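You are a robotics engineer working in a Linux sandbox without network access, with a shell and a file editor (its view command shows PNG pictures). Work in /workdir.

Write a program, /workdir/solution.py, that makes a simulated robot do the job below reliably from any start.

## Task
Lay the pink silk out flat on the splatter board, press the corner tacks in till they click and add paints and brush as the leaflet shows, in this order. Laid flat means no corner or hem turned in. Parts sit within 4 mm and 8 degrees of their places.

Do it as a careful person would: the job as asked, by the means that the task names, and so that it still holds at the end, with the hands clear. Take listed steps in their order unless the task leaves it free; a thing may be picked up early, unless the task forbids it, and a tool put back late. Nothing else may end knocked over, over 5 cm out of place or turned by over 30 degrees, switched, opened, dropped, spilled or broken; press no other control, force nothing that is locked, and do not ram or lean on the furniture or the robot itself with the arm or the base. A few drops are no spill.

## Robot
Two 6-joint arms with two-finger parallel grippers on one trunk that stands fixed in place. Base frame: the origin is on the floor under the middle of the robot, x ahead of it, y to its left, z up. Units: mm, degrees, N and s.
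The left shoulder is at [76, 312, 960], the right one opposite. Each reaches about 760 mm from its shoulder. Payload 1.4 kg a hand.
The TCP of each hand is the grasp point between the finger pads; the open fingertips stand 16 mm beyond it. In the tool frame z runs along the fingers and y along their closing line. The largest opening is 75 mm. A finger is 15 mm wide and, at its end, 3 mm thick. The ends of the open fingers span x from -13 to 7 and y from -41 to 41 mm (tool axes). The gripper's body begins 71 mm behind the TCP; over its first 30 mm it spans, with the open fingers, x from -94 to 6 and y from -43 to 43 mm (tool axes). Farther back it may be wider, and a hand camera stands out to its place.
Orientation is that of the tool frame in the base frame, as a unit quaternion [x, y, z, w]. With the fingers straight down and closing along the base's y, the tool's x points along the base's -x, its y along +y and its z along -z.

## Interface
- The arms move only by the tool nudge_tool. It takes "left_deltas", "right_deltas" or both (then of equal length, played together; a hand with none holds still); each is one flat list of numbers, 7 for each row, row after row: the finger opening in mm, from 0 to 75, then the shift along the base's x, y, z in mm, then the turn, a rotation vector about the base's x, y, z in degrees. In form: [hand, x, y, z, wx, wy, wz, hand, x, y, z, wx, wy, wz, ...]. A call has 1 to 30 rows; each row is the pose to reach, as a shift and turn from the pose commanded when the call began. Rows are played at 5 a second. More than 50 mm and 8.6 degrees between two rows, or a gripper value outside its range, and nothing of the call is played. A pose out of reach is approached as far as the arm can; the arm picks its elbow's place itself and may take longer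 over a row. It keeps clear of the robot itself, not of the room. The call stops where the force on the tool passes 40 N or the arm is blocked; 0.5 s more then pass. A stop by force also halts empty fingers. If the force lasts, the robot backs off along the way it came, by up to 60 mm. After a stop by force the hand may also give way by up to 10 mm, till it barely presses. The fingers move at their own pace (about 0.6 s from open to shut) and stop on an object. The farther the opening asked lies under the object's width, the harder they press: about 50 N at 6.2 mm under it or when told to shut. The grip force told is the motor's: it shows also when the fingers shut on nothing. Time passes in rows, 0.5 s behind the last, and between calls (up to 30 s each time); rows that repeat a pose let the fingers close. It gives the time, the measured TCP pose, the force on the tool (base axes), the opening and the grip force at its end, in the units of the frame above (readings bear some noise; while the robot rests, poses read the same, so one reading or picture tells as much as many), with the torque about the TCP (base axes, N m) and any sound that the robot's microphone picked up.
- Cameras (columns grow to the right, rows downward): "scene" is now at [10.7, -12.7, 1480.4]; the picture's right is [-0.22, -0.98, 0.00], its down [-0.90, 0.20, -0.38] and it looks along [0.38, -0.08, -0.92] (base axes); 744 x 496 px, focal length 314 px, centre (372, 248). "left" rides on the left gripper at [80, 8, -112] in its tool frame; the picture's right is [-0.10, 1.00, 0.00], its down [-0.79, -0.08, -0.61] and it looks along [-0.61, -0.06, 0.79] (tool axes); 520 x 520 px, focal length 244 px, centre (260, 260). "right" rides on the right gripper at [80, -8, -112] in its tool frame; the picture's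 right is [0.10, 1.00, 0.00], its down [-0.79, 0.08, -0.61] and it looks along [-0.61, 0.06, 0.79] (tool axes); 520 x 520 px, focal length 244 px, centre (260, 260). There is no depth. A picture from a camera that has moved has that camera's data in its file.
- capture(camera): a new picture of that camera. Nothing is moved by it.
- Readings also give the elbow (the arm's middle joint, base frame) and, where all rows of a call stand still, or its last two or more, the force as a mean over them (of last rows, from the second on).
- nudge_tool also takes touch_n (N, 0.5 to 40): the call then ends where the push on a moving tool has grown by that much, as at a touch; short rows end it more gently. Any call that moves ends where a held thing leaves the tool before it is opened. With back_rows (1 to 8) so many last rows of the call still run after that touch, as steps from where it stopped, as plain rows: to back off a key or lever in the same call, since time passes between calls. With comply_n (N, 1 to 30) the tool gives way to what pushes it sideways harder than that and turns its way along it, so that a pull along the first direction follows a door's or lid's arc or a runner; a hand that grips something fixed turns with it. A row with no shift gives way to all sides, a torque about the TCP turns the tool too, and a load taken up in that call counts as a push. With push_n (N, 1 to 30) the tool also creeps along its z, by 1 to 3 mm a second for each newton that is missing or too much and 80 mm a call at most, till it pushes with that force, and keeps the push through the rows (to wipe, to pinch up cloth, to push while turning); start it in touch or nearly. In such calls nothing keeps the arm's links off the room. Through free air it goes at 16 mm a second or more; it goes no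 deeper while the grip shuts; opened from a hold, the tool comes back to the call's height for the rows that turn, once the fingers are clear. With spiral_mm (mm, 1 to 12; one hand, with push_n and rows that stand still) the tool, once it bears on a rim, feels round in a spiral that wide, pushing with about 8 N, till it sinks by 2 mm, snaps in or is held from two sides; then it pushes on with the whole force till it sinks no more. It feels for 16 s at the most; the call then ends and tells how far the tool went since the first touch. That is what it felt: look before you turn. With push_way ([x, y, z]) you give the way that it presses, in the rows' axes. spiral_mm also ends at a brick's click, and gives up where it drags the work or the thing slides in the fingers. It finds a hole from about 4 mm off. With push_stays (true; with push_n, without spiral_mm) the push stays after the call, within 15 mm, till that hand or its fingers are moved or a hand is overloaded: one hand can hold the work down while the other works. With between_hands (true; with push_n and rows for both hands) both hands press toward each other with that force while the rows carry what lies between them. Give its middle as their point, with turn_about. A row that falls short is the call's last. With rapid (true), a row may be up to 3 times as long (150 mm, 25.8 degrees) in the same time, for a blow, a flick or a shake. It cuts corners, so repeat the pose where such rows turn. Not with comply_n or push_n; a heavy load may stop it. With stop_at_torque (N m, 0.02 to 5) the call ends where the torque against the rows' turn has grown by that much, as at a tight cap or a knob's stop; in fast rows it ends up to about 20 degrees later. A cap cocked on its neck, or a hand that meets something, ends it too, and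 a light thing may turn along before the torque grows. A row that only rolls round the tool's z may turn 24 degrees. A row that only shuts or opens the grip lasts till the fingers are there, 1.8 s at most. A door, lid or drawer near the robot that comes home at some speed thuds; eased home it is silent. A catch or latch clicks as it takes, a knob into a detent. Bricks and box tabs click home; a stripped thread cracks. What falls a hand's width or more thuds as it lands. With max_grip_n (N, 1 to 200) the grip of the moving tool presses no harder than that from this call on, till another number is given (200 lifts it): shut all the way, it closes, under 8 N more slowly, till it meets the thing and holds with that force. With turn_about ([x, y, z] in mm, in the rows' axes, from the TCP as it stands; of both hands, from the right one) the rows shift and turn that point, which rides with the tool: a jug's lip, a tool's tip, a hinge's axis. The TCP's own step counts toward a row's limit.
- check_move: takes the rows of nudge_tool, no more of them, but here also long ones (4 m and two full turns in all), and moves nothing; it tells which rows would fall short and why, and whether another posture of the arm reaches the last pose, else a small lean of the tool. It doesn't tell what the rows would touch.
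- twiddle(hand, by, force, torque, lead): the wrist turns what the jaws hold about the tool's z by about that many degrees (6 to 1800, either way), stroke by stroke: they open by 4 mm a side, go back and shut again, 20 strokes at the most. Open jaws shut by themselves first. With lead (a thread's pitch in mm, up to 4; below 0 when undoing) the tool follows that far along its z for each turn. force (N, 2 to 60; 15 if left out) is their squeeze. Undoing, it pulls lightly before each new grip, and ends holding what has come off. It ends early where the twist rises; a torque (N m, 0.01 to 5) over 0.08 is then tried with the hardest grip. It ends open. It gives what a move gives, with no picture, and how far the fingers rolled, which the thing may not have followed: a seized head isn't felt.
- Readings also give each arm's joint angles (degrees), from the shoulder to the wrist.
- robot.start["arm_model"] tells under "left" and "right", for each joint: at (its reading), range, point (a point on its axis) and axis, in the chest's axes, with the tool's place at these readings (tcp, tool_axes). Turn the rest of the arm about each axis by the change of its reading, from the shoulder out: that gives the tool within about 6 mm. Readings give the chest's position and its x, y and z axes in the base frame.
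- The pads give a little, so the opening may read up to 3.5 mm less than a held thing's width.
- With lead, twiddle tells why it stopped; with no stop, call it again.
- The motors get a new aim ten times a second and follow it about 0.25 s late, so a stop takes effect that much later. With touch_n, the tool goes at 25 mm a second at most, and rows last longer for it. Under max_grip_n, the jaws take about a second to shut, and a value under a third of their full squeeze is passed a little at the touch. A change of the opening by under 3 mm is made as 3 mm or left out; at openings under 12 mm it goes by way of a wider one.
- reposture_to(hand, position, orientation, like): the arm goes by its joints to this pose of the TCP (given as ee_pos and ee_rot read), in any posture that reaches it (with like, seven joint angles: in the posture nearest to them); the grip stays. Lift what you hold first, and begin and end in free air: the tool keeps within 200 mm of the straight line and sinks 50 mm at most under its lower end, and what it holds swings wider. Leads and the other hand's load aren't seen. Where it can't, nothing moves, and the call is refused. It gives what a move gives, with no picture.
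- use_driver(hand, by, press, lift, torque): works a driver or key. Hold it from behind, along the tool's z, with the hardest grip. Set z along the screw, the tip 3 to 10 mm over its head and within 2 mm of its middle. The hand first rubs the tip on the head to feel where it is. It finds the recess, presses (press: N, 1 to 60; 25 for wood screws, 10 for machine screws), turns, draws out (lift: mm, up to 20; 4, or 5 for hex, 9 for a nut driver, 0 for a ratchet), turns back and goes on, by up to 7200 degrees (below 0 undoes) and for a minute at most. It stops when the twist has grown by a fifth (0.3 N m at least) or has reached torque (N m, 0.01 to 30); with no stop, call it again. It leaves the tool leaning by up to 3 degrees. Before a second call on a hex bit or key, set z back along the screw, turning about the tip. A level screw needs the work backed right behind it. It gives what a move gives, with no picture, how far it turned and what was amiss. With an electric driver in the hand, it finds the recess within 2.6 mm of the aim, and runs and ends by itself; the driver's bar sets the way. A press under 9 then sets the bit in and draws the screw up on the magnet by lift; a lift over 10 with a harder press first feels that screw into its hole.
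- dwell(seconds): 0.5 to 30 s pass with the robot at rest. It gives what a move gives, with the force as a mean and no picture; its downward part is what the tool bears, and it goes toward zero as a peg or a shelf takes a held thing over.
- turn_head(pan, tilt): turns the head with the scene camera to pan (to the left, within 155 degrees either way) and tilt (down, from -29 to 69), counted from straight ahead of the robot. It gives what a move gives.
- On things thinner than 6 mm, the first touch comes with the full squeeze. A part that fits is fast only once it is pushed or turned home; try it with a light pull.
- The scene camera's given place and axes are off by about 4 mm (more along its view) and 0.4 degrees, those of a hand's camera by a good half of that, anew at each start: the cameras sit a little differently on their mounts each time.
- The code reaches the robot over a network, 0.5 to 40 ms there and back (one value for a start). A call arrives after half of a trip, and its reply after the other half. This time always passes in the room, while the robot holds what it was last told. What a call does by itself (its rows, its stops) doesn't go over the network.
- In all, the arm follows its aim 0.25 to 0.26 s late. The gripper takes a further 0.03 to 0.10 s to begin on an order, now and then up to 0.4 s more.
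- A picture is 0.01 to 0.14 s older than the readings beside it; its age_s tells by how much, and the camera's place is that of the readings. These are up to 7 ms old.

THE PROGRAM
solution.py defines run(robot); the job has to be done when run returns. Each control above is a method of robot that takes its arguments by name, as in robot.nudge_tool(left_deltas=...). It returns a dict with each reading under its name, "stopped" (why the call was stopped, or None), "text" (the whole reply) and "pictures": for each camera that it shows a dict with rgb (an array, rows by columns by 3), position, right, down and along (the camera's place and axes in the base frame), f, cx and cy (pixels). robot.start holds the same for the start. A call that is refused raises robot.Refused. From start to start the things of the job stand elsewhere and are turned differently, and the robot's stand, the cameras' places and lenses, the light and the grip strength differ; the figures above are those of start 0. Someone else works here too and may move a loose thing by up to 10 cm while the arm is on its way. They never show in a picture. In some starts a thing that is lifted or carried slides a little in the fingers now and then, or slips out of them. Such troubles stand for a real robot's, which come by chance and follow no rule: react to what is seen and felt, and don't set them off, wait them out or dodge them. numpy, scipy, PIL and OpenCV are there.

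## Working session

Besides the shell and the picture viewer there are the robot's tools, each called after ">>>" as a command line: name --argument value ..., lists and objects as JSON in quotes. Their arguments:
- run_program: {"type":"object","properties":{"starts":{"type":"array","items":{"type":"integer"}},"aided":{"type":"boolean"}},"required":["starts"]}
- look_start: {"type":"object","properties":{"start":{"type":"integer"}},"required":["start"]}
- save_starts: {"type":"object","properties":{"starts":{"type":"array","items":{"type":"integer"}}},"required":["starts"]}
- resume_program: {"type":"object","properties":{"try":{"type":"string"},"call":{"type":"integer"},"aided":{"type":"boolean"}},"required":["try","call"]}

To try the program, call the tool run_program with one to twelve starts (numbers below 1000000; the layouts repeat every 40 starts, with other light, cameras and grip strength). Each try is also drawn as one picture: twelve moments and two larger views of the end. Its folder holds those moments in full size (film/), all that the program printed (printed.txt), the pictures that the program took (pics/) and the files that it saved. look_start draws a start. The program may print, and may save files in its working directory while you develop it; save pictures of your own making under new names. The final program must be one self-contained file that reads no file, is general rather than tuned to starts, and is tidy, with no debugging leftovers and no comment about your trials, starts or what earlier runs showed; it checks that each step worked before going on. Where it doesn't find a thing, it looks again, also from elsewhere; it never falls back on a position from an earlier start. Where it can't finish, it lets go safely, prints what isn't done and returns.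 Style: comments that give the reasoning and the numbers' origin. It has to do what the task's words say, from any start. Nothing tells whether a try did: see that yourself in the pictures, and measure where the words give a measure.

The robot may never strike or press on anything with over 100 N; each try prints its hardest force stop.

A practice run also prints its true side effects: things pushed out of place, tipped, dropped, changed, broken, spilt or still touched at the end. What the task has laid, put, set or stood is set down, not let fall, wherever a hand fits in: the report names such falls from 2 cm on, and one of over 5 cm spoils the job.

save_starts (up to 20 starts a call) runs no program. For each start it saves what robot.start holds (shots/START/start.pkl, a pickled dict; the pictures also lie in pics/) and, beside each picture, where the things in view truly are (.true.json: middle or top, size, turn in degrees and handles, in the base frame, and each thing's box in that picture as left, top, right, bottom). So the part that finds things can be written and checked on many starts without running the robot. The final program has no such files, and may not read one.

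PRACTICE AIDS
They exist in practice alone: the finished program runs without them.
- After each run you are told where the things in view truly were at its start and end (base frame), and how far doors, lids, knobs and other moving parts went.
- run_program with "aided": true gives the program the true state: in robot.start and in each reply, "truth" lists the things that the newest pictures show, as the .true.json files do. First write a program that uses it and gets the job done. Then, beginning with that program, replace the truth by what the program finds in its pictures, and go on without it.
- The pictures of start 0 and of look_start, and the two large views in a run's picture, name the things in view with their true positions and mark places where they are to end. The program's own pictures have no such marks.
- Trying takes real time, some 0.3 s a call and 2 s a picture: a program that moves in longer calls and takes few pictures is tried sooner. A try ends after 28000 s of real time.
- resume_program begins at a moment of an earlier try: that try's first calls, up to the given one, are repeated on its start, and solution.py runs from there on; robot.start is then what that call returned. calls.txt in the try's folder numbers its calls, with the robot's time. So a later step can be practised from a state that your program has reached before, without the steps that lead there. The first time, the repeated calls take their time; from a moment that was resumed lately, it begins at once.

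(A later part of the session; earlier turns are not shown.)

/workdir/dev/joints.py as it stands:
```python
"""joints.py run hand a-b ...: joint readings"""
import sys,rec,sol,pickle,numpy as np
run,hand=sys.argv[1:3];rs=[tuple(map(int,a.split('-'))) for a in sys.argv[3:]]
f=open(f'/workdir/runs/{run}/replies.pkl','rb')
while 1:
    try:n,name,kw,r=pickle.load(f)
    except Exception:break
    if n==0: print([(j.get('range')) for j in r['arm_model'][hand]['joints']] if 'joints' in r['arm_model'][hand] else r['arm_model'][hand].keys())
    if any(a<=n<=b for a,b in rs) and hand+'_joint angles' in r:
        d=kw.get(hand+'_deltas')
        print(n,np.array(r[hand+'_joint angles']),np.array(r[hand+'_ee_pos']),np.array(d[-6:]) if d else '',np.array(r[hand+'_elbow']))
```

```bash
cd /workdir; grep -E "^\[(39[0-9]|40[0-9]|41[0-9]) " runs/050_start19/out.txt | cut -c1-190; echo; grep -E "found <tack|examined.*tack|plan|TROUBLE|gripped" runs/050_start26/out.txt | cut -c1-170 | head -60; cd dev; python3 joints.py 050_start19 left 400-412
```

```text
[391 652s] examined 2 <tack [-187.5  429.2   -1.5] tilt 21@-29 q0.87 err [ 1.5 -0.8 -0.5] t0> [ 1.8 -0.5 -1.5]
[391 652s] plan 4.37 left 20.0 [131.  95.   9.] [0. 0. 1.]
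[394 658s] before pick <tack [-185.8  428.8   -1.3] tilt 20@-25 q0.55 err [ 3.2 -1.2 -0.3] t0> [ 1.9 -1.  -0. ]
[397 659s] before pick <tack [-191.5  431.6   -1.4] tilt 19@-25 q0.83 err [-2.5  1.6 -0.4] t0> [-5.6  2.8 -0.1]
[399 661s] gripped 15.4 [-0.  -0.1 -0. ] <tack [-191.4  431.5   -1.8] tilt 19@-25 q0.86 err [-2.4  1.5 -1.8] t2>
[407 673s] held <tack [132.4  88.4  66.2] tilt 20@156 q0.83 err [-0.6 -0.6  0.2] t20> 15.4 2
[408 673s] TROUBLE out of the left arm's reach
[415 688s] set down [-1.7 -0.1  0.6] [-1.2 -1.4  6.3] <tack [-193.2  431.4   -1.2] tilt 20@-25 q0.00 err [0.8 0.4 0.8] t20>

[197 304s] found <tack [198.6 432.4   1.1] tilt 1@-166 q0.99 err [-0.4 -1.6  2.1] t0>
[197 304s] found <tack [151.8 314.3  -0.1] tilt 1@-143 q0.95 err [-0.2 -0.7  0.9] t0>
[197 304s] found <tack [ 14.5 308.2   0.2] tilt 0@137 q0.89 err [ 0.5 -0.8  1.2] t0>
[197 304s] found <tack [-142.8  309.2    5.1] tilt 1@-145 q0.90 err [0.2 0.2 1.1] t0>
[203 329s] examined 2 <tack [199.4 432.7   0.1] tilt 0@48 q0.93 err [ 0.4 -1.3  1.1] t0> [ 0.7  0.3 -1.1]
[203 329s] plan 3.03 left 35.0 [131. -95.   9.] [0. 0. 1.]
[206 335s] TROUBLE the tack is no longer where it was
[238 389s] found <tack [152.3 314.   -0.6] tilt 1@-140 q0.96 err [ 0.3 -1.   0.4] t0>
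[238 389s] found <tack [ 14.6 308.6  -0.7] tilt 0@-50 q0.93 err [ 0.6 -0.4  0.3] t0>
[238 389s] found <tack [-142.9  310.     3.6] tilt 1@123 q0.88 err [ 0.1  1.  -0.4] t0>
[238 389s] found <tack [248.7 393.1  -4. ] tilt 114@141 q0.75 err [ 0.7 -1.9  0. ] t114>
[244 433s] examined 2 <tack [151.9 314.4  -0.4] tilt 1@144 q0.96 err [-0.1 -0.6  0.6] t0> [-0.4  0.4  0.2]
[244 433s] plan 3.23 left 35.0 [131. -95.   9.] [0. 0. 1.]
[254 442s] gripped 15.5 [ 2.1 -0.7  1.6] <tack [152.5 314.1   0.3] tilt 1@-150 q0.96 err [-0.5  0.1  0.3] t3>
[270 459s] TROUBLE injected
[312 531s] found <tack [ 14.4 308.3  -0.2] tilt 0@-93 q0.91 err [ 0.4 -0.7  0.8] t0>
[312 531s] found <tack [130.1 383.9  -4. ] tilt 34@1 q0.91 err [ 0.1 -0.1  0. ] t35>
[312 531s] found <tack [-142.8  309.1    4.9] tilt 0@-142 q0.76 err [0.2 0.1 0.9] t0>
[312 531s] found <tack [248.5 394.2  -4.1] tilt 113@142 q0.73 err [ 0.5 -0.8 -0.1] t114>
[318 560s] examined 2 <tack [130.1 383.9  -2.9] tilt 33@1 q0.97 err [ 0.1 -0.1  1.1] t35> [-0.  -0.   1.1]
[318 560s] plan 2.72 left 40.0 [131. -95.   9.] [0. 0. 1.]
[330 571s] gripped 15.5 [ 0.3 -0.   1.2] <tack [130.8 383.8  -2.9] tilt 34@1 q0.91 err [ 0.8 -0.2  1.1] t35>
[367 624s] examined 2 <tack [ 14.4 308.3  -0.3] tilt 1@-176 q0.92 err [ 0.4 -0.7  0.7] t0> [ 0.  -0.  -0.1]
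[367 624s] plan 7.68 left -30.0 [-131.  -95.    9.] [0. 0. 1.]
[375 636s] gripped 15.5 [0.5 0.3 0.6] <tack [ 14.5 308.5   0. ] tilt 1@-166 q0.91 err [ 0.5 -0.5  0. ] t2>
[390 654s] TROUBLE injected
[432 725s] found <tack [-143.   309.1    4. ] tilt 1@-128 q0.94 err [-0.   0.1 -0. ] t0>
[432 725s] found <tack [178.7 308.1  -3.6] tilt 34@-162 q0.82 err [-0.3  0.1  0.4] t35>
[432 725s] found <tack [249.2 394.   -2.8] tilt 116@140 q0.74 err [ 1.2 -1.   1.2] t114>
[438 758s] examined 2 <tack [178.8 307.7  -3.4] tilt 36@-161 q0.89 err [-0.2 -0.3  0.6] t35> [ 0.1 -0.4  0.2]
[438 758s] plan 6.7 left -30.0 [-131.  -95.    9.] [0. 0. 1.]
[451 769s] gripped 15.5 [ 1.7 -0.2  2.4] <tack [178.7 308.4  -3. ] tilt 36@-161 q0.82 err [-0.3  0.4  1. ] t35>
[483 820s] examined 2 <tack [-142.8  309.2    4.9] tilt 1@126 q0.90 err [0.2 0.2 0.9] t0> [0.2 0.1 0.9]
[483 820s] plan 5.6 left 0.0 [131.  95.   9.] [0. 0. 1.]
[503 830s] gripped 15.3 [-0.2  0.5 -0.8] <tack [-143.2  308.7    5. ] tilt 1@162 q0.94 err [-0.2 -1.3 -0. ] t0>
[537 872s] examined 2 <tack [248.5 394.4  -1.4] tilt 116@141 q0.80 err [ 0.5 -0.6  2.6] t114> [-0.7  0.4  1.4]
[537 872s] plan 22.63 left -80.0 [144.  384.   -1.2] [-0.4  0.7  0.6]
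[547 888s] gripped 15.3 [-0.4  0.1 -0.4] <tack [246.4 396.1  -3.8] tilt 113@141 q0.74 err [-1.6  1.1  0.2] t113>
[571 923s] examined 2 <tack [147.9 375.1  -3.3] tilt 34@128 q0.99 err [-0.1  0.1  0.7] t35> [ 3.9 -8.9 -2.1]
[571 923s] plan 5.93 left 0.0 [-131.   95.    9.] [0. 0. 1.]
[583 936s] gripped 15.5 [ 0.2 -0.5  0.4] <tack [147.6 375.   -2.9] tilt 35@128 q0.00 err [ 0.6 -0.   1.1] t34>
[614 977s] plan 7.49 left -20.0 [ 55.  198.    9.5] [0. 0. 1.]
[627 990s] gripped 35.0 [1.4 1.7 0.1] <red pot [-161.   479.3    0.6] tilt 0@167 q0.70 err [0.  0.3 0.6] t0>
[660 1032s] plan 3.69 left 10.0 [ -3.  198.    9.5] [0. 0. 1.]
[670 1040s] gripped 34.9 [-0.7  0.   0.8] <blue pot [-31.  519.   -0.5] tilt 0@-98 q0.79 err [ 1.  -0.  -1.5] t0>
[702 1078s] plan 4.3 left 0.0 [-61.  198.    9.5] [0. 0. 1.]
[714 1089s] gripped 34.9 [-0.4 -0.3  0.3] <black pot [ 81.2 276.9  -0.8] tilt 0@-170 q0.76 err [ 0.2 -0.1 -0.8] t0>
[716 1092s] TROUBLE the left arm was stopped
[753 1165s] plan 7.47 right 45.0 [-61.  198.    9.5] [0. 0. 1.]
[769 1188s] gripped 34.9 [-1.1  0.4  0.4] <black pot [ 84.8 280.3  -0.8] tilt 0@-131 q0.87 err [ 1.8  2.3 -0.8] t0>
[799 1223s] plan 4.77 left 0.0 [-119.   198.     9.5] [0. 0. 1.]
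[811 1235s] gripped 34.7 [-2.5 -0.2 -0.1] <yellow pot [ 46.  373.3  -0. ] tilt 0@-112 q0.84 err [ 3.  -0.7 -0. ] t0>
[843 1274s] plan 9.71 left 80.0 [119.  198.   81.5] [0. 0. 1.]
[854 1286s] gripped 10.6 [-0.1 -0.2 -0.2] <brush [  5.4 450.9  -5.1] tilt 90@-15 q0.93 err [0.4 0.9 0.9] t90>
dict_keys(['at', 'range', 'point', 'axis', 'slides', 'tcp', 'tool_axes'])
400 [-19.7   4.7   0.  147.4  28.4  90.2 -43.1] [214.7 388.2 794.6] [ 7.1  0.6 21.7  0.5 -1.2  0. ] [  99.1  313.8 1222.9]
401 [-19.1  -2.6   0.  143.9  39.1  90.2 -42.6] [214.3 385.6 830. ] [-0.5 -2.3 35.3 -0.   0.1 -0.1] [  67.9  303.2 1223.8]
403 [27.6 57.4  0.  50.4 53.4 89.5  0.6] [528.9  52.7 843. ] [ 313.2 -334.7    5.1   -9.2  -16.9   -3.5] [ 275.  188. 1102.]
404 [27.6 57.4  0.  50.3 53.4 89.5  0.6] [529.   52.6 843. ]  [ 275.  188. 1102.]
409 [27.6 57.7  0.  49.9 53.4 89.5  0.6] [529.8  51.7 842.8] [-0.2 -0.4  0.4 -0.  -0.  -0. ] [ 274.9  187.  1100.9]
410 [27.6 57.7  0.  46.8 57.2 89.5  0.5] [527.6  53.1 856.1] [-1.4  0.8 23.7 -0.1 -0.2 -0. ] [ 274.9  187.  1100.9]
411 [27.5 53.8  0.  46.7 61.7 89.5  0.5] [517.   59.9 888. ] [-10.6   8.   34.6   0.1   0.1   0. ] [ 267.  192. 1116.]
412 [27.5 53.8  0.  46.6 61.7 89.4  0.5] [517.3  60.1 888.5]  [ 267.  193. 1116.]
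```

```bash
cd /workdir; awk 'length>120' solution.py | head; python3 -m pyflakes solution.py 2>&1 | head; grep -n -i -E "log\(|truth|start[0-9]|run [0-9]|trial|debug|open\(" solution.py | head; head -40 solution.py; cp solution.py dev/solution_051.py
```

```text
python3.13: No module named pyflakes
"""Set up the splatter board: silk, tacks, paints and brush, in that order.

All places are in the board's frame: origin in the middle of the drawn square,
x away from the robot, y toward the wooden strip, z up. Units: mm, degrees, N.
"""
from contextlib import suppress
from copy import copy

import cv2
import numpy as np
from scipy.spatial.distance import cdist
from scipy.spatial.transform import Rotation

UP = np.array([0.0, 0.0, 1.0])
HANDS = ("left", "right")


class Trouble(Exception):
    """A step did not work out; whoever catches it tries again or gives up."""


# ---------------------------------------------------------------- geometry

def vec(*values):
    return np.array(values, float)


def norm(v):
    return np.linalg.norm(v, axis=-1)


def unit(v):
    return v / (norm(v)[..., None] + 1e-12)


def sin(degrees):
    return np.sin(np.radians(degrees))


def cos(degrees):
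```

>>> run_program --starts '[600,601,602,603,604,605,606,607,608,609,610,611]'

```text
start 600: the program ran to its end; ended at 857 s after 633 calls; force stops 0; side effects: none; picture: runs/051_start600/film.png
truly, at the start (base frame, mm): pink silk middle [463.0, -441.0, 757.0], its own corners [[489.0, -379.0, 740.0], [502.0, -508.0, 740.0], [393.0, -540.0, 740.0], [397.0, -328.0, 742.0]], 43% lying open; splatter board top [500.0, -140.0, 760.0], turned -90.0 degrees; red paint pot middle [499.0, 256.0, 760.0], turned 24.0 degrees; blue paint pot middle [633.0, 201.0, 760.0], turned 178.0 degrees; black paint pot middle [697.0, 285.0, 760.0], turned 103.0 degrees; yellow paint pot middle [531.0, 157.0, 760.0], turned -98.0 degrees; white splatter brush middle [566.0, 332.0, 754.0], turned -102.0 degrees; silk tack middle [299.0, 144.0, 759.0], turned 63.0 degrees; silk tack middle [399.0, 263.0, 764.0], turned -133.0 degrees; silk tack middle [398.0, 114.0, 757.0], turned 9.0 degrees; silk tack middle [594.0, 128.0, 756.0], turned 37.0 degrees; tack block middle [390.0, 205.0, 749.0], turned -90.0 degrees; brush rest middle [560.0, 334.0, 747.0], turned -102.0 degrees
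truly, at the end (base frame, mm): pink silk middle [500.0, -140.0, 760.0], its own corners [[624.0, -16.0, 760.0], [623.0, -264.0, 760.0], [376.0, -263.0, 760.0], [377.0, -15.0, 761.0]], 100% lying open; splatter board top [500.0, -140.0, 760.0], turned -90.0 degrees; red paint pot middle [555.0, 59.0, 769.0], turned 20.0 degrees; blue paint pot middle [496.0, 58.0, 769.0], turned -171.0 degrees; black paint pot middle [438.0, 58.0, 769.0], turned 98.0 degrees; yellow paint pot middle [381.0, 58.0, 769.0], turned -98.0 degrees; white splatter brush middle [618.0, 59.0, 841.0], turned -124.0 degrees; silk tack middle [631.0, -235.0, 768.0], turned 14.0 degrees; silk tack middle [631.0, -45.0, 768.0], turned -168.0 degrees; silk tack middle [369.0, -45.0, 768.0], turned 52.0 degrees; silk tack middle [369.0, -235.0, 768.0], turned -93.0 degrees; tack block middle [390.0, 205.0, 749.0], turned -90.0 degrees
The splatter board is set up.

start 601: the program ran to its end; ended at 815 s after 601 calls; force stops 0; side effects: none; picture: runs/051_start601/film.png
truly, at the start (base frame, mm): pink silk middle [413.0, -391.0, 757.0], its own corners [[439.0, -329.0, 740.0], [452.0, -459.0, 740.0], [343.0, -491.0, 740.0], [347.0, -278.0, 742.0]], 43% lying open; splatter board top [450.0, -90.0, 760.0], turned -90.0 degrees; red paint pot middle [544.0, 197.0, 760.0], turned -78.0 degrees; blue paint pot middle [614.0, 269.0, 760.0], turned -70.0 degrees; black paint pot middle [479.0, 217.0, 760.0], turned -177.0 degrees; yellow paint pot middle [549.0, 267.0, 760.0], turned -92.0 degrees; white splatter brush middle [426.0, 385.0, 754.0], turned -94.0 degrees; silk tack middle [621.0, 368.0, 759.0], turned -79.0 degrees; silk tack middle [451.0, 283.0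, 759.0], turned 42.0 degrees; silk tack middle [288.0, 192.0, 764.0], turned 179.0 degrees; silk tack middle [289.0, 370.0, 759.0], turned -43.0 degrees; brush rest middle [420.0, 386.0, 747.0], turned -94.0 degrees; tack block middle [331.0, 252.0, 749.0], turned -87.0 degrees
truly, at the end (base frame, mm): pink silk middle [449.0, -90.0, 761.0], its own corners [[573.0, 34.0, 760.0], [572.0, -213.0, 760.0], [325.0, -215.0, 760.0], [326.0, 33.0, 761.0]], 100% lying open; splatter board top [450.0, -90.0, 760.0], turned -90.0 degrees; red paint pot middle [505.0, 108.0, 769.0], turned -27.0 degrees; blue paint pot middle [447.0, 108.0, 769.0], turned -71.0 degrees; black paint pot middle [388.0, 108.0, 769.0], turned 163.0 degrees; yellow paint pot middle [330.0, 108.0, 769.0], turned -81.0 degrees; white splatter brush middle [568.0, 108.0, 841.0], turned -115.0 degrees; silk tack middle [581.0, 5.0, 768.0], turned -124.0 degrees; silk tack middle [319.0, -185.0, 768.0], turned -38.0 degrees; silk tack middle [581.0, -185.0, 768.0], turned 109.0 degrees; silk tack middle [319.0, 5.0, 768.0], turned -158.0 degrees; brush rest middle [420.0, 385.0, 747.0], turned -94.0 degrees; tack block middle [331.0, 252.0, 749.0], turned -88.0 degrees
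The splatter board is set up.

start 602: the program ran to its end; ended at 957 s after 698 calls; force stops 0; side effects: none; picture: runs/051_start602/film.png
truly, at the start (base frame, mm): pink silk middle [363.0, -291.0, 757.0], its own corners [[389.0, -229.0, 740.0], [402.0, -359.0, 740.0], [293.0, -391.0, 740.0], [297.0, -178.0, 742.0]], 43% lying open; splatter board top [400.0, 10.0, 760.0], turned -90.0 degrees; red paint pot middle [411.0, 333.0, 760.0], turned -120.0 degrees; blue paint pot middle [641.0, 296.0, 760.0], turned -111.0 degrees; black paint pot middle [390.0, 406.0, 760.0], turned -69.0 degrees; yellow paint pot middle [543.0, 326.0, 760.0], turned 109.0 degrees; white splatter brush middle [499.0, 483.0, 754.0], turned -96.0 degrees; silk tack middle [400.0, 263.0, 757.0], turned 143.0 degrees; silk tack middle [301.0, 270.0, 759.0], turned -179.0 degrees; silk tack middle [232.0, 375.0, 764.0], turned -30.0 degrees; silk tack middle [320.0, 472.0, 759.0], turned 61.0 degrees; tack block middle [290.0, 355.0, 749.0], turned -90.0 degrees; brush rest middle [494.0, 484.0, 747.0], turned -96.0 degrees
truly, at the end (base frame, mm): pink silk middle [400.0, 10.0, 761.0], its own corners [[524.0, 134.0, 760.0], [523.0, -114.0, 760.0], [275.0, -113.0, 760.0], [276.0, 135.0, 761.0]], 100% lying open; splatter board top [400.0, 10.0, 760.0], turned -90.0 degrees; red paint pot middle [454.0, 208.0, 769.0], turned -76.0 degrees; blue paint pot middle [396.0, 208.0, 769.0], turned -111.0 degrees; black paint pot middle [339.0, 208.0, 769.0], turned -125.0 degrees; yellow paint pot middle [281.0, 208.0, 769.0], turned 100.0 degrees; white splatter brush middle [518.0, 207.0, 841.0], turned -151.0 degrees; silk tack middle [269.0,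 -85.0, 768.0], turned -55.0 degrees; silk tack middle [531.0, 105.0, 768.0], turned -114.0 degrees; silk tack middle [269.0, 105.0, 768.0], turned -109.0 degrees; silk tack middle [531.0, -85.0, 768.0], turned -58.0 degrees; tack block middle [290.0, 355.0, 749.0], turned -90.0 degrees; brush rest middle [493.0, 482.0, 747.0], turned -96.0 degrees
The splatter board is set up.

start 603: the program ran to its end; ended at 1463 s after 895 calls; force stops 0; side effects: none; picture: runs/051_start603/film.png
truly, at the start (base frame, mm): pink silk middle [463.0, -341.0, 757.0], its own corners [[489.0, -279.0, 740.0], [502.0, -409.0, 740.0], [393.0, -441.0, 740.0], [397.0, -228.0, 742.0]], 43% lying open; splatter board top [500.0, -40.0, 760.0], turned -90.0 degrees; red paint pot middle [424.0, 469.0, 760.0], turned -141.0 degrees; blue paint pot middle [670.0, 321.0, 760.0], turned -173.0 degrees; black paint pot middle [632.0, 267.0, 760.0], turned 178.0 degrees; yellow paint pot middle [562.0, 277.0, 760.0], turned 43.0 degrees; white splatter brush middle [567.0, 410.0, 754.0], turned -73.0 degrees; silk tack middle [335.0, 411.0, 759.0], turned -41.0 degrees; silk tack middle [298.0, 291.0, 759.0], turned -117.0 degrees; silk tack middle [536.0, 213.0, 757.0], turned -102.0 degrees; silk tack middle [494.0, 288.0, 759.0], turned -62.0 degrees; tack block middle [390.0, 305.0, 749.0], turned -90.0 degrees; brush rest middle [561.0, 409.0, 747.0], turned -73.0 degrees
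truly, at the end (base frame, mm): pink silk middle [499.0, -42.0, 760.0], its own corners [[623.0, 83.0, 760.0], [623.0, -165.0, 760.0], [376.0, -166.0, 760.0], [375.0, 82.0, 761.0]], 100% lying open; splatter board top [500.0, -40.0, 760.0], turned -90.0 degrees; red paint pot middle [555.0, 159.0, 769.0], turned -166.0 degrees; blue paint pot middle [497.0, 158.0, 769.0], turned 148.0 degrees; black paint pot middle [438.0, 158.0, 769.0], turned -172.0 degrees; yellow paint pot middle [381.0, 159.0, 769.0], turned 47.0 degrees; white splatter brush middle [618.0, 158.0, 841.0], turned -119.0 degrees; silk tack middle [369.0, 55.0, 768.0], turned -151.0 degrees; silk tack middle [631.0, -135.0, 768.0], turned -151.0 degrees; silk tack middle [631.0, 55.0, 768.0], turned -169.0 degrees; silk tack middle [369.0, -135.0, 768.0], turned -114.0 degrees; tack block middle [390.0, 305.0, 749.0], turned -90.0 degrees; brush rest middle [561.0, 408.0, 747.0], turned -74.0 degrees
The splatter board is set up.

start 604: the program ran to its end; ended at 1023 s after 713 calls; force stops 0; side effects: none; picture: runs/051_start604/film.png
truly, at the start (base frame, mm): pink silk middle [463.0, -341.0, 757.0], its own corners [[489.0, -279.0, 740.0], [502.0, -409.0, 740.0], [393.0, -441.0, 740.0], [397.0, -228.0, 742.0]], 43% lying open; splatter board top [500.0, -40.0, 760.0], turned -90.0 degrees; red paint pot middle [385.0, 466.0, 760.0], turned -139.0 degrees; blue paint pot middle [707.0, 341.0, 760.0], turned 48.0 degrees; black paint pot middle [322.0, 208.0, 760.0], turned 175.0 degrees; yellow paint pot middle [637.0, 233.0, 760.0], turned 97.0 degrees; white splatter brush middle [539.0, 370.0, 754.0], turned -56.0 degrees; silk tack middle [500.0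, 276.0, 759.0], turned 62.0 degrees; silk tack middle [675.0, 442.0, 759.0], turned -114.0 degrees; silk tack middle [363.0, 397.0, 759.0], turned -126.0 degrees; silk tack middle [416.0, 214.0, 757.0], turned -156.0 degrees; tack block middle [390.0, 305.0, 749.0], turned -90.0 degrees; brush rest middle [533.0, 368.0, 747.0], turned -56.0 degrees
truly, at the end (base frame, mm): pink silk middle [501.0, -40.0, 760.0], its own corners [[624.0, 84.0, 760.0], [624.0, -164.0, 760.0], [377.0, -163.0, 760.0], [378.0, 85.0, 761.0]], 100% lying open; splatter board top [500.0, -40.0, 760.0], turned -90.0 degrees; red paint pot middle [554.0, 158.0, 769.0], turned -169.0 degrees; blue paint pot middle [497.0, 158.0, 769.0], turned -12.0 degrees; black paint pot middle [439.0, 158.0, 769.0], turned -125.0 degrees; yellow paint pot middle [380.0, 158.0, 769.0], turned 136.0 degrees; white splatter brush middle [619.0, 158.0, 841.0], turned -125.0 degrees; silk tack middle [631.0, -135.0, 768.0], turned -7.0 degrees; silk tack middle [369.0, -135.0, 768.0], turned 163.0 degrees; silk tack middle [631.0, 55.0, 768.0], turned 147.0 degrees; silk tack middle [369.0, 55.0, 768.0], turned -102.0 degrees; tack block middle [390.0, 305.0, 749.0], turned -90.0 degrees; brush rest middle [534.0, 367.0, 747.0], turned -56.0 degrees
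The splatter board is set up.

start 605: the program ran to its end; ended at 933 s after 683 calls; force stops 0; side effects: none; picture: runs/051_start605/film.png
truly, at the start (base frame, mm): pink silk middle [413.0, -491.0, 757.0], its own corners [[439.0, -429.0, 740.0], [452.0, -558.0, 740.0], [343.0, -590.0, 740.0], [347.0, -378.0, 742.0]], 43% lying open; splatter board top [450.0, -190.0, 760.0], turned -90.0 degrees; red paint pot middle [539.0, 105.0, 760.0], turned 68.0 degrees; blue paint pot middle [542.0, 183.0, 760.0], turned -172.0 degrees; black paint pot middle [587.0, 301.0, 760.0], turned 81.0 degrees; yellow paint pot middle [479.0, 143.0, 760.0], turned -12.0 degrees; white splatter brush middle [457.0, 226.0, 754.0], turned -90.0 degrees; silk tack middle [284.0, 133.0, 756.0], turned -101.0 degrees; silk tack middle [475.0, 63.0, 757.0], turned 150.0 degrees; silk tack middle [316.0, 264.0, 759.0], turned 102.0 degrees; silk tack middle [473.0, 310.0, 759.0], turned 11.0 degrees; brush rest middle [451.0, 227.0, 747.0], turned -90.0 degrees; tack block middle [355.0, 130.0, 749.0], turned -86.0 degrees
truly, at the end (base frame, mm): pink silk middle [450.0, -189.0, 761.0], its own corners [[574.0, -66.0, 760.0], [572.0, -314.0, 760.0], [324.0, -312.0, 760.0], [329.0, -64.0, 761.0]], 100% lying open; splatter board top [450.0, -190.0, 760.0], turned -90.0 degrees; red paint pot middle [505.0, 7.0, 769.0], turned 123.0 degrees; blue paint pot middle [446.0, 8.0, 769.0], turned -132.0 degrees; black paint pot middle [388.0, 8.0, 769.0], turned 56.0 degrees; yellow paint pot middle [331.0, 9.0, 769.0], turned 28.0 degrees; white splatter brush middle [568.0, 8.0, 841.0], turned -136.0 degrees; silk tack middle [319.0, -95.0, 768.0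], turned -77.0 degrees; silk tack middle [581.0, -95.0, 768.0], turned 96.0 degrees; silk tack middle [581.0, -285.0, 768.0], turned 51.0 degrees; silk tack middle [319.0, -285.0, 768.0], turned -63.0 degrees; brush rest middle [451.0, 225.0, 747.0], turned -91.0 degrees
The splatter board is set up.

start 606: the program ran to its end; ended at 839 s after 629 calls; force stops 0; side effects: none; picture: runs/051_start606/film.png
truly, at the start (base frame, mm): pink silk middle [413.0, -341.0, 757.0], its own corners [[439.0, -279.0, 740.0], [452.0, -408.0, 740.0], [343.0, -440.0, 740.0], [347.0, -228.0, 742.0]], 43% lying open; splatter board top [450.0, -40.0, 760.0], turned -90.0 degrees; red paint pot middle [374.0, 472.0, 760.0], turned 71.0 degrees; blue paint pot middle [449.0, 272.0, 760.0], turned -88.0 degrees; black paint pot middle [526.0, 339.0, 760.0], turned 11.0 degrees; yellow paint pot middle [654.0, 251.0, 760.0], turned 16.0 degrees; white splatter brush middle [517.0, 433.0, 754.0], turned -68.0 degrees; silk tack middle [460.0, 353.0, 759.0], turned -63.0 degrees; silk tack middle [561.0, 250.0, 759.0], turned -8.0 degrees; silk tack middle [272.0, 197.0, 759.0], turned 168.0 degrees; silk tack middle [462.0, 223.0, 756.0], turned 79.0 degrees; tack block middle [340.0, 305.0, 749.0], turned -90.0 degrees; brush rest middle [512.0, 431.0, 747.0], turned -68.0 degrees
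truly, at the end (base frame, mm): pink silk middle [450.0, -40.0, 760.0], its own corners [[574.0, 84.0, 760.0], [573.0, -164.0, 760.0], [326.0, -162.0, 760.0], [327.0, 86.0, 761.0]], 100% lying open; splatter board top [450.0, -40.0, 760.0], turned -90.0 degrees; red paint pot middle [504.0, 158.0, 769.0], turned 41.0 degrees; blue paint pot middle [447.0, 158.0, 769.0], turned -88.0 degrees; black paint pot middle [388.0, 159.0, 769.0], turned 22.0 degrees; yellow paint pot middle [331.0, 158.0, 769.0], turned -9.0 degrees; white splatter brush middle [568.0, 158.0, 841.0], turned -137.0 degrees; silk tack middle [581.0, -135.0, 768.0], turned -79.0 degrees; silk tack middle [319.0, -135.0, 768.0], turned -79.0 degrees; silk tack middle [581.0, 55.0, 768.0], turned 98.0 degrees; silk tack middle [319.0, 55.0, 768.0], turned 85.0 degrees; tack block middle [340.0, 305.0, 749.0], turned -90.0 degrees; brush rest middle [512.0, 431.0, 747.0], turned -68.0 degrees
The splatter board is set up.

start 607: the program ran to its end; ended at 1274 s after 908 calls; force stops 0; side effects: none; picture: runs/051_start607/film.png
truly, at the start (base frame, mm): pink silk middle [413.0, -491.0, 757.0], its own corners [[439.0, -429.0, 740.0], [452.0, -558.0, 740.0], [343.0, -590.0, 740.0], [347.0, -378.0, 742.0]], 43% lying open; splatter board top [450.0, -190.0, 760.0], turned -90.0 degrees; red paint pot middle [521.0, 207.0, 760.0], turned -79.0 degrees; blue paint pot middle [492.0, 114.0, 760.0], turned 16.0 degrees; black paint pot middle [270.0, 57.0, 760.0], turned -13.0 degrees; yellow paint pot middle [615.0, 84.0, 760.0], turned 11.0 degrees; white splatter brush middle [422.0, 306.0, 754.0], turned -101.0 degrees; silk tack middle [355.0, 233.0, 756.0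], turned -30.0 degrees; silk tack middle [304.0, 296.0, 759.0], turned -80.0 degrees; silk tack middle [417.0, 93.0, 759.0], turned -153.0 degrees; silk tack middle [731.0, 152.0, 759.0], turned 58.0 degrees; brush rest middle [416.0, 307.0, 747.0], turned -101.0 degrees; tack block middle [340.0, 155.0, 749.0], turned -90.0 degrees
truly, at the end (base frame, mm): pink silk middle [449.0, -189.0, 760.0], its own corners [[573.0, -66.0, 760.0], [572.0, -314.0, 760.0], [325.0, -312.0, 760.0], [326.0, -64.0, 760.0]], 100% lying open; splatter board top [450.0, -190.0, 760.0], turned -90.0 degrees; red paint pot middle [505.0, 9.0, 769.0], turned -58.0 degrees; blue paint pot middle [446.0, 8.0, 769.0], turned 45.0 degrees; black paint pot middle [389.0, 8.0, 769.0], turned 52.0 degrees; yellow paint pot middle [332.0, 8.0, 769.0], turned 16.0 degrees; white splatter brush middle [568.0, 8.0, 841.0], turned -125.0 degrees; silk tack middle [581.0, -95.0, 768.0], turned -147.0 degrees; silk tack middle [319.0, -95.0, 768.0], turned 175.0 degrees; silk tack middle [581.0, -285.0, 768.0], turned -143.0 degrees; silk tack middle [319.0, -285.0, 768.0], turned 18.0 degrees; brush rest middle [416.0, 306.0, 747.0], turned -101.0 degrees; tack block middle [340.0, 155.0, 749.0], turned -90.0 degrees
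The splatter board is set up.

start 608: the program ran to its end; ended at 910 s after 650 calls; force stops 1, the hardest at 42 N; side effects: none; picture: runs/051_start608/film.png
truly, at the start (base frame, mm): pink silk middle [363.0, -341.0, 757.0], its own corners [[389.0, -279.0, 740.0], [402.0, -409.0, 740.0], [293.0, -441.0, 740.0], [297.0, -228.0, 742.0]], 43% lying open; splatter board top [400.0, -40.0, 760.0], turned -90.0 degrees; red paint pot middle [242.0, 426.0, 760.0], turned -167.0 degrees; blue paint pot middle [504.0, 349.0, 760.0], turned 61.0 degrees; black paint pot middle [430.0, 283.0, 760.0], turned 164.0 degrees; yellow paint pot middle [558.0, 220.0, 760.0], turned -23.0 degrees; white splatter brush middle [403.0, 418.0, 754.0], turned -89.0 degrees; silk tack middle [354.0, 213.0, 757.0], turned -54.0 degrees; silk tack middle [408.0, 357.0, 759.0], turned -134.0 degrees; silk tack middle [227.0, 365.0, 756.0], turned -20.0 degrees; silk tack middle [482.0, 477.0, 759.0], turned -93.0 degrees; tack block middle [290.0, 313.0, 749.0], turned -96.0 degrees; brush rest middle [397.0, 419.0, 747.0], turned -89.0 degrees
truly, at the end (base frame, mm): pink silk middle [400.0, -39.0, 760.0], its own corners [[523.0, 85.0, 760.0], [523.0, -163.0, 760.0], [276.0, -163.0, 760.0], [276.0, 85.0, 761.0]], 100% lying open; splatter board top [400.0, -40.0, 760.0], turned -90.0 degrees; red paint pot middle [454.0, 158.0, 769.0], turned -137.0 degrees; blue paint pot middle [397.0, 159.0, 769.0], turned 81.0 degrees; black paint pot middle [338.0, 158.0, 769.0], turned 159.0 degrees; yellow paint pot middle [281.0, 158.0, 769.0], turned -93.0 degrees; white splatter brush middle [518.0, 158.0, 841.0], turned -139.0 degrees; silk tack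 middle [531.0, 55.0, 768.0], turned -53.0 degrees; silk tack middle [269.0, -135.0, 768.0], turned 157.0 degrees; silk tack middle [269.0, 55.0, 768.0], turned -46.0 degrees; silk tack middle [531.0, -135.0, 768.0], turned -170.0 degrees; tack block middle [291.0, 313.0, 749.0], turned -97.0 degrees; brush rest middle [397.0, 416.0, 747.0], turned -89.0 degrees
The splatter board is set up.

start 609: the program ran to its end; ended at 879 s after 630 calls; force stops 0; side effects: none; picture: runs/051_start609/film.png
truly, at the start (base frame, mm): pink silk middle [363.0, -341.0, 757.0], its own corners [[389.0, -279.0, 740.0], [402.0, -409.0, 740.0], [293.0, -441.0, 740.0], [297.0, -228.0, 742.0]], 43% lying open; splatter board top [400.0, -40.0, 760.0], turned -90.0 degrees; red paint pot middle [474.0, 332.0, 760.0], turned 143.0 degrees; blue paint pot middle [549.0, 405.0, 760.0], turned -168.0 degrees; black paint pot middle [408.0, 356.0, 760.0], turned -23.0 degrees; yellow paint pot middle [240.0, 436.0, 760.0], turned -78.0 degrees; white splatter brush middle [376.0, 425.0, 754.0], turned -106.0 degrees; silk tack middle [275.0, 215.0, 757.0], turned -6.0 degrees; silk tack middle [226.0, 336.0, 756.0], turned 62.0 degrees; silk tack middle [556.0, 253.0, 759.0], turned 94.0 degrees; silk tack middle [414.0, 222.0, 759.0], turned 118.0 degrees; tack block middle [296.0, 312.0, 749.0], turned -91.0 degrees; brush rest middle [370.0, 427.0, 747.0], turned -106.0 degrees
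truly, at the end (base frame, mm): pink silk middle [400.0, -40.0, 760.0], its own corners [[523.0, 84.0, 760.0], [523.0, -164.0, 760.0], [275.0, -163.0, 760.0], [276.0, 85.0, 761.0]], 100% lying open; splatter board top [400.0, -40.0, 760.0], turned -90.0 degrees; red paint pot middle [455.0, 159.0, 769.0], turned 169.0 degrees; blue paint pot middle [396.0, 158.0, 769.0], turned -153.0 degrees; black paint pot middle [339.0, 158.0, 769.0], turned -78.0 degrees; yellow paint pot middle [280.0, 158.0, 769.0], turned -48.0 degrees; white splatter brush middle [518.0, 158.0, 841.0], turned -124.0 degrees; silk tack middle [531.0, 55.0, 768.0], turned -124.0 degrees; silk tack middle [269.0, 55.0, 768.0], turned 90.0 degrees; silk tack middle [269.0, -135.0, 768.0], turned 34.0 degrees; silk tack middle [531.0, -135.0, 768.0], turned 70.0 degrees; brush rest middle [370.0, 427.0, 747.0], turned -106.0 degrees; tack block middle [296.0, 312.0, 749.0], turned -91.0 degrees
The splatter board is set up.

start 610: the program ran to its end; ended at 1047 s after 736 calls; force stops 0; side effects: none; picture: runs/051_start610/film.png
truly, at the start (base frame, mm): pink silk middle [413.0, -341.0, 757.0], its own corners [[439.0, -279.0, 740.0], [452.0, -409.0, 740.0], [343.0, -441.0, 740.0], [347.0, -228.0, 742.0]], 43% lying open; splatter board top [450.0, -40.0, 760.0], turned -90.0 degrees; red paint pot middle [596.0, 338.0, 760.0], turned -150.0 degrees; blue paint pot middle [551.0, 257.0, 760.0], turned 49.0 degrees; black paint pot middle [317.0, 473.0, 760.0], turned 168.0 degrees; yellow paint pot middle [324.0, 218.0, 760.0], turned -1.0 degrees; white splatter brush middle [469.0, 409.0, 754.0], turned -95.0 degrees; silk tack middle [482.0, 214.0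, 757.0], turned 107.0 degrees; silk tack middle [340.0, 337.0, 764.0], turned 92.0 degrees; silk tack middle [444.0, 321.0, 759.0], turned 20.0 degrees; tack block middle [313.0, 308.0, 749.0], turned -88.0 degrees; brush rest middle [463.0, 410.0, 747.0], turned -95.0 degrees
truly, at the end (base frame, mm): pink silk middle [450.0, -39.0, 761.0], its own corners [[573.0, 86.0, 760.0], [574.0, -162.0, 760.0], [327.0, -164.0, 760.0], [327.0, 82.0, 767.0]], 100% lying open; splatter board top [450.0, -40.0, 760.0], turned -90.0 degrees; red paint pot middle [504.0, 158.0, 769.0], turned -148.0 degrees; blue paint pot middle [446.0, 158.0, 769.0], turned 45.0 degrees; black paint pot middle [388.0, 158.0, 769.0], turned 118.0 degrees; yellow paint pot middle [332.0, 158.0, 769.0], turned 89.0 degrees; white splatter brush middle [568.0, 158.0, 841.0], turned -125.0 degrees; silk tack middle [581.0, 55.0, 768.0], turned 52.0 degrees; silk tack middle [319.0, 55.0, 768.0], turned -32.0 degrees; silk tack middle [319.0, -135.0, 768.0], turned -55.0 degrees; silk tack middle [581.0, -135.0, 768.0], turned -161.0 degrees; tack block middle [313.0, 308.0, 749.0], turned -87.0 degrees; brush rest middle [463.0, 409.0, 747.0], turned -96.0 degrees
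The splatter board is set up.

start 611: the program ran to its end; ended at 866 s after 641 calls; force stops 0; side effects: none; picture: runs/051_start611/film.png
truly, at the start (base frame, mm): pink silk middle [463.0, -441.0, 757.0], its own corners [[489.0, -379.0, 740.0], [502.0, -508.0, 740.0], [393.0, -540.0, 740.0], [397.0, -328.0, 742.0]], 43% lying open; splatter board top [500.0, -140.0, 760.0], turned -90.0 degrees; red paint pot middle [555.0, 200.0, 760.0], turned -8.0 degrees; blue paint pot middle [659.0, 291.0, 760.0], turned 5.0 degrees; black paint pot middle [376.0, 351.0, 760.0], turned 104.0 degrees; yellow paint pot middle [622.0, 145.0, 760.0], turned 136.0 degrees; white splatter brush middle [509.0, 299.0, 754.0], turned -94.0 degrees; silk tack middle [322.0, 169.0, 756.0], turned 16.0 degrees; silk tack middle [313.0, 324.0, 759.0], turned 151.0 degrees; silk tack middle [325.0, 87.0, 759.0], turned 77.0 degrees; silk tack middle [435.0, 127.0, 759.0], turned 83.0 degrees; tack block middle [390.0, 205.0, 749.0], turned -90.0 degrees; brush rest middle [503.0, 300.0, 747.0], turned -94.0 degrees
truly, at the end (base frame, mm): pink silk middle [500.0, -140.0, 761.0], its own corners [[625.0, -17.0, 760.0], [623.0, -264.0, 760.0], [376.0, -263.0, 760.0], [378.0, -15.0, 761.0]], 100% lying open; splatter board top [500.0, -140.0, 760.0], turned -90.0 degrees; red paint pot middle [555.0, 59.0, 769.0], turned 23.0 degrees; blue paint pot middle [496.0, 58.0, 769.0], turned 5.0 degrees; black paint pot middle [439.0, 59.0, 769.0], turned 124.0 degrees; yellow paint pot middle [381.0, 59.0, 769.0], turned 176.0 degrees; white splatter brush middle [618.0, 58.0, 841.0], turned -130.0 degrees; silk tack middle [369.0, -45.0, 768.0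], turned -6.0 degrees; silk tack middle [631.0, -235.0, 768.0], turned 96.0 degrees; silk tack middle [369.0, -235.0, 768.0], turned 86.0 degrees; silk tack middle [631.0, -45.0, 768.0], turned 22.0 degrees; tack block middle [390.0, 205.0, 749.0], turned -90.0 degrees; brush rest middle [503.0, 299.0, 747.0], turned -95.0 degrees
The splatter board is set up.
```

```bash
cd /workdir; cat dev/ends.py; cd dev; python3 ends.py '051*' 1; ls ../v; ls ../runs/051_start610 ../runs/051_start610/pics | head -20; ls ../runs/051_start610/pics | wc -l
```

```text
"""ends.py glob: last survey views of each run -> v/a.png (silk), v/b.png (pots, brush)"""
import sys,glob,cv2,numpy as np
sys.path.insert(0,'/workdir/dev');import rec
A=[];B=[]
for d in sorted(glob.glob('/workdir/runs/'+sys.argv[1])):
    P=sorted(glob.glob(d+'/pics/*.png'),key=lambda f:int(f.split('/')[-1].split('_')[0]))
    s=[i for i,f in enumerate(P) if 'scene' in f][-2]
    for L,f,box in((A,P[s+int(sys.argv[2])],(20,380,70,450)),(B,P[s-1],(30,390,70,450))):
        im=cv2.imread(f)[box[0]:box[1],box[2]:box[3],::-1][::-1,::-1].copy();cv2.putText(im,d[-3:],(4,18),0,.6,(255,0,0),2);L.append(im)
rec.sheet('a',A,4);rec.sheet('b',B,4)
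a.png
b.png
c.png
d.png
f.png
lay.png
m0.png
m1.png
m2.png
../runs/051_start610:
calls.txt
film
film.png
pics
printed.txt
solution.py

../runs/051_start610/pics:
000_left.json
000_left.png
000_right.json
000_right.png
000_scene.json
000_scene.png
005_scene.json
005_scene.png
006_scene.json
006_scene.png
009_left.json
384
```

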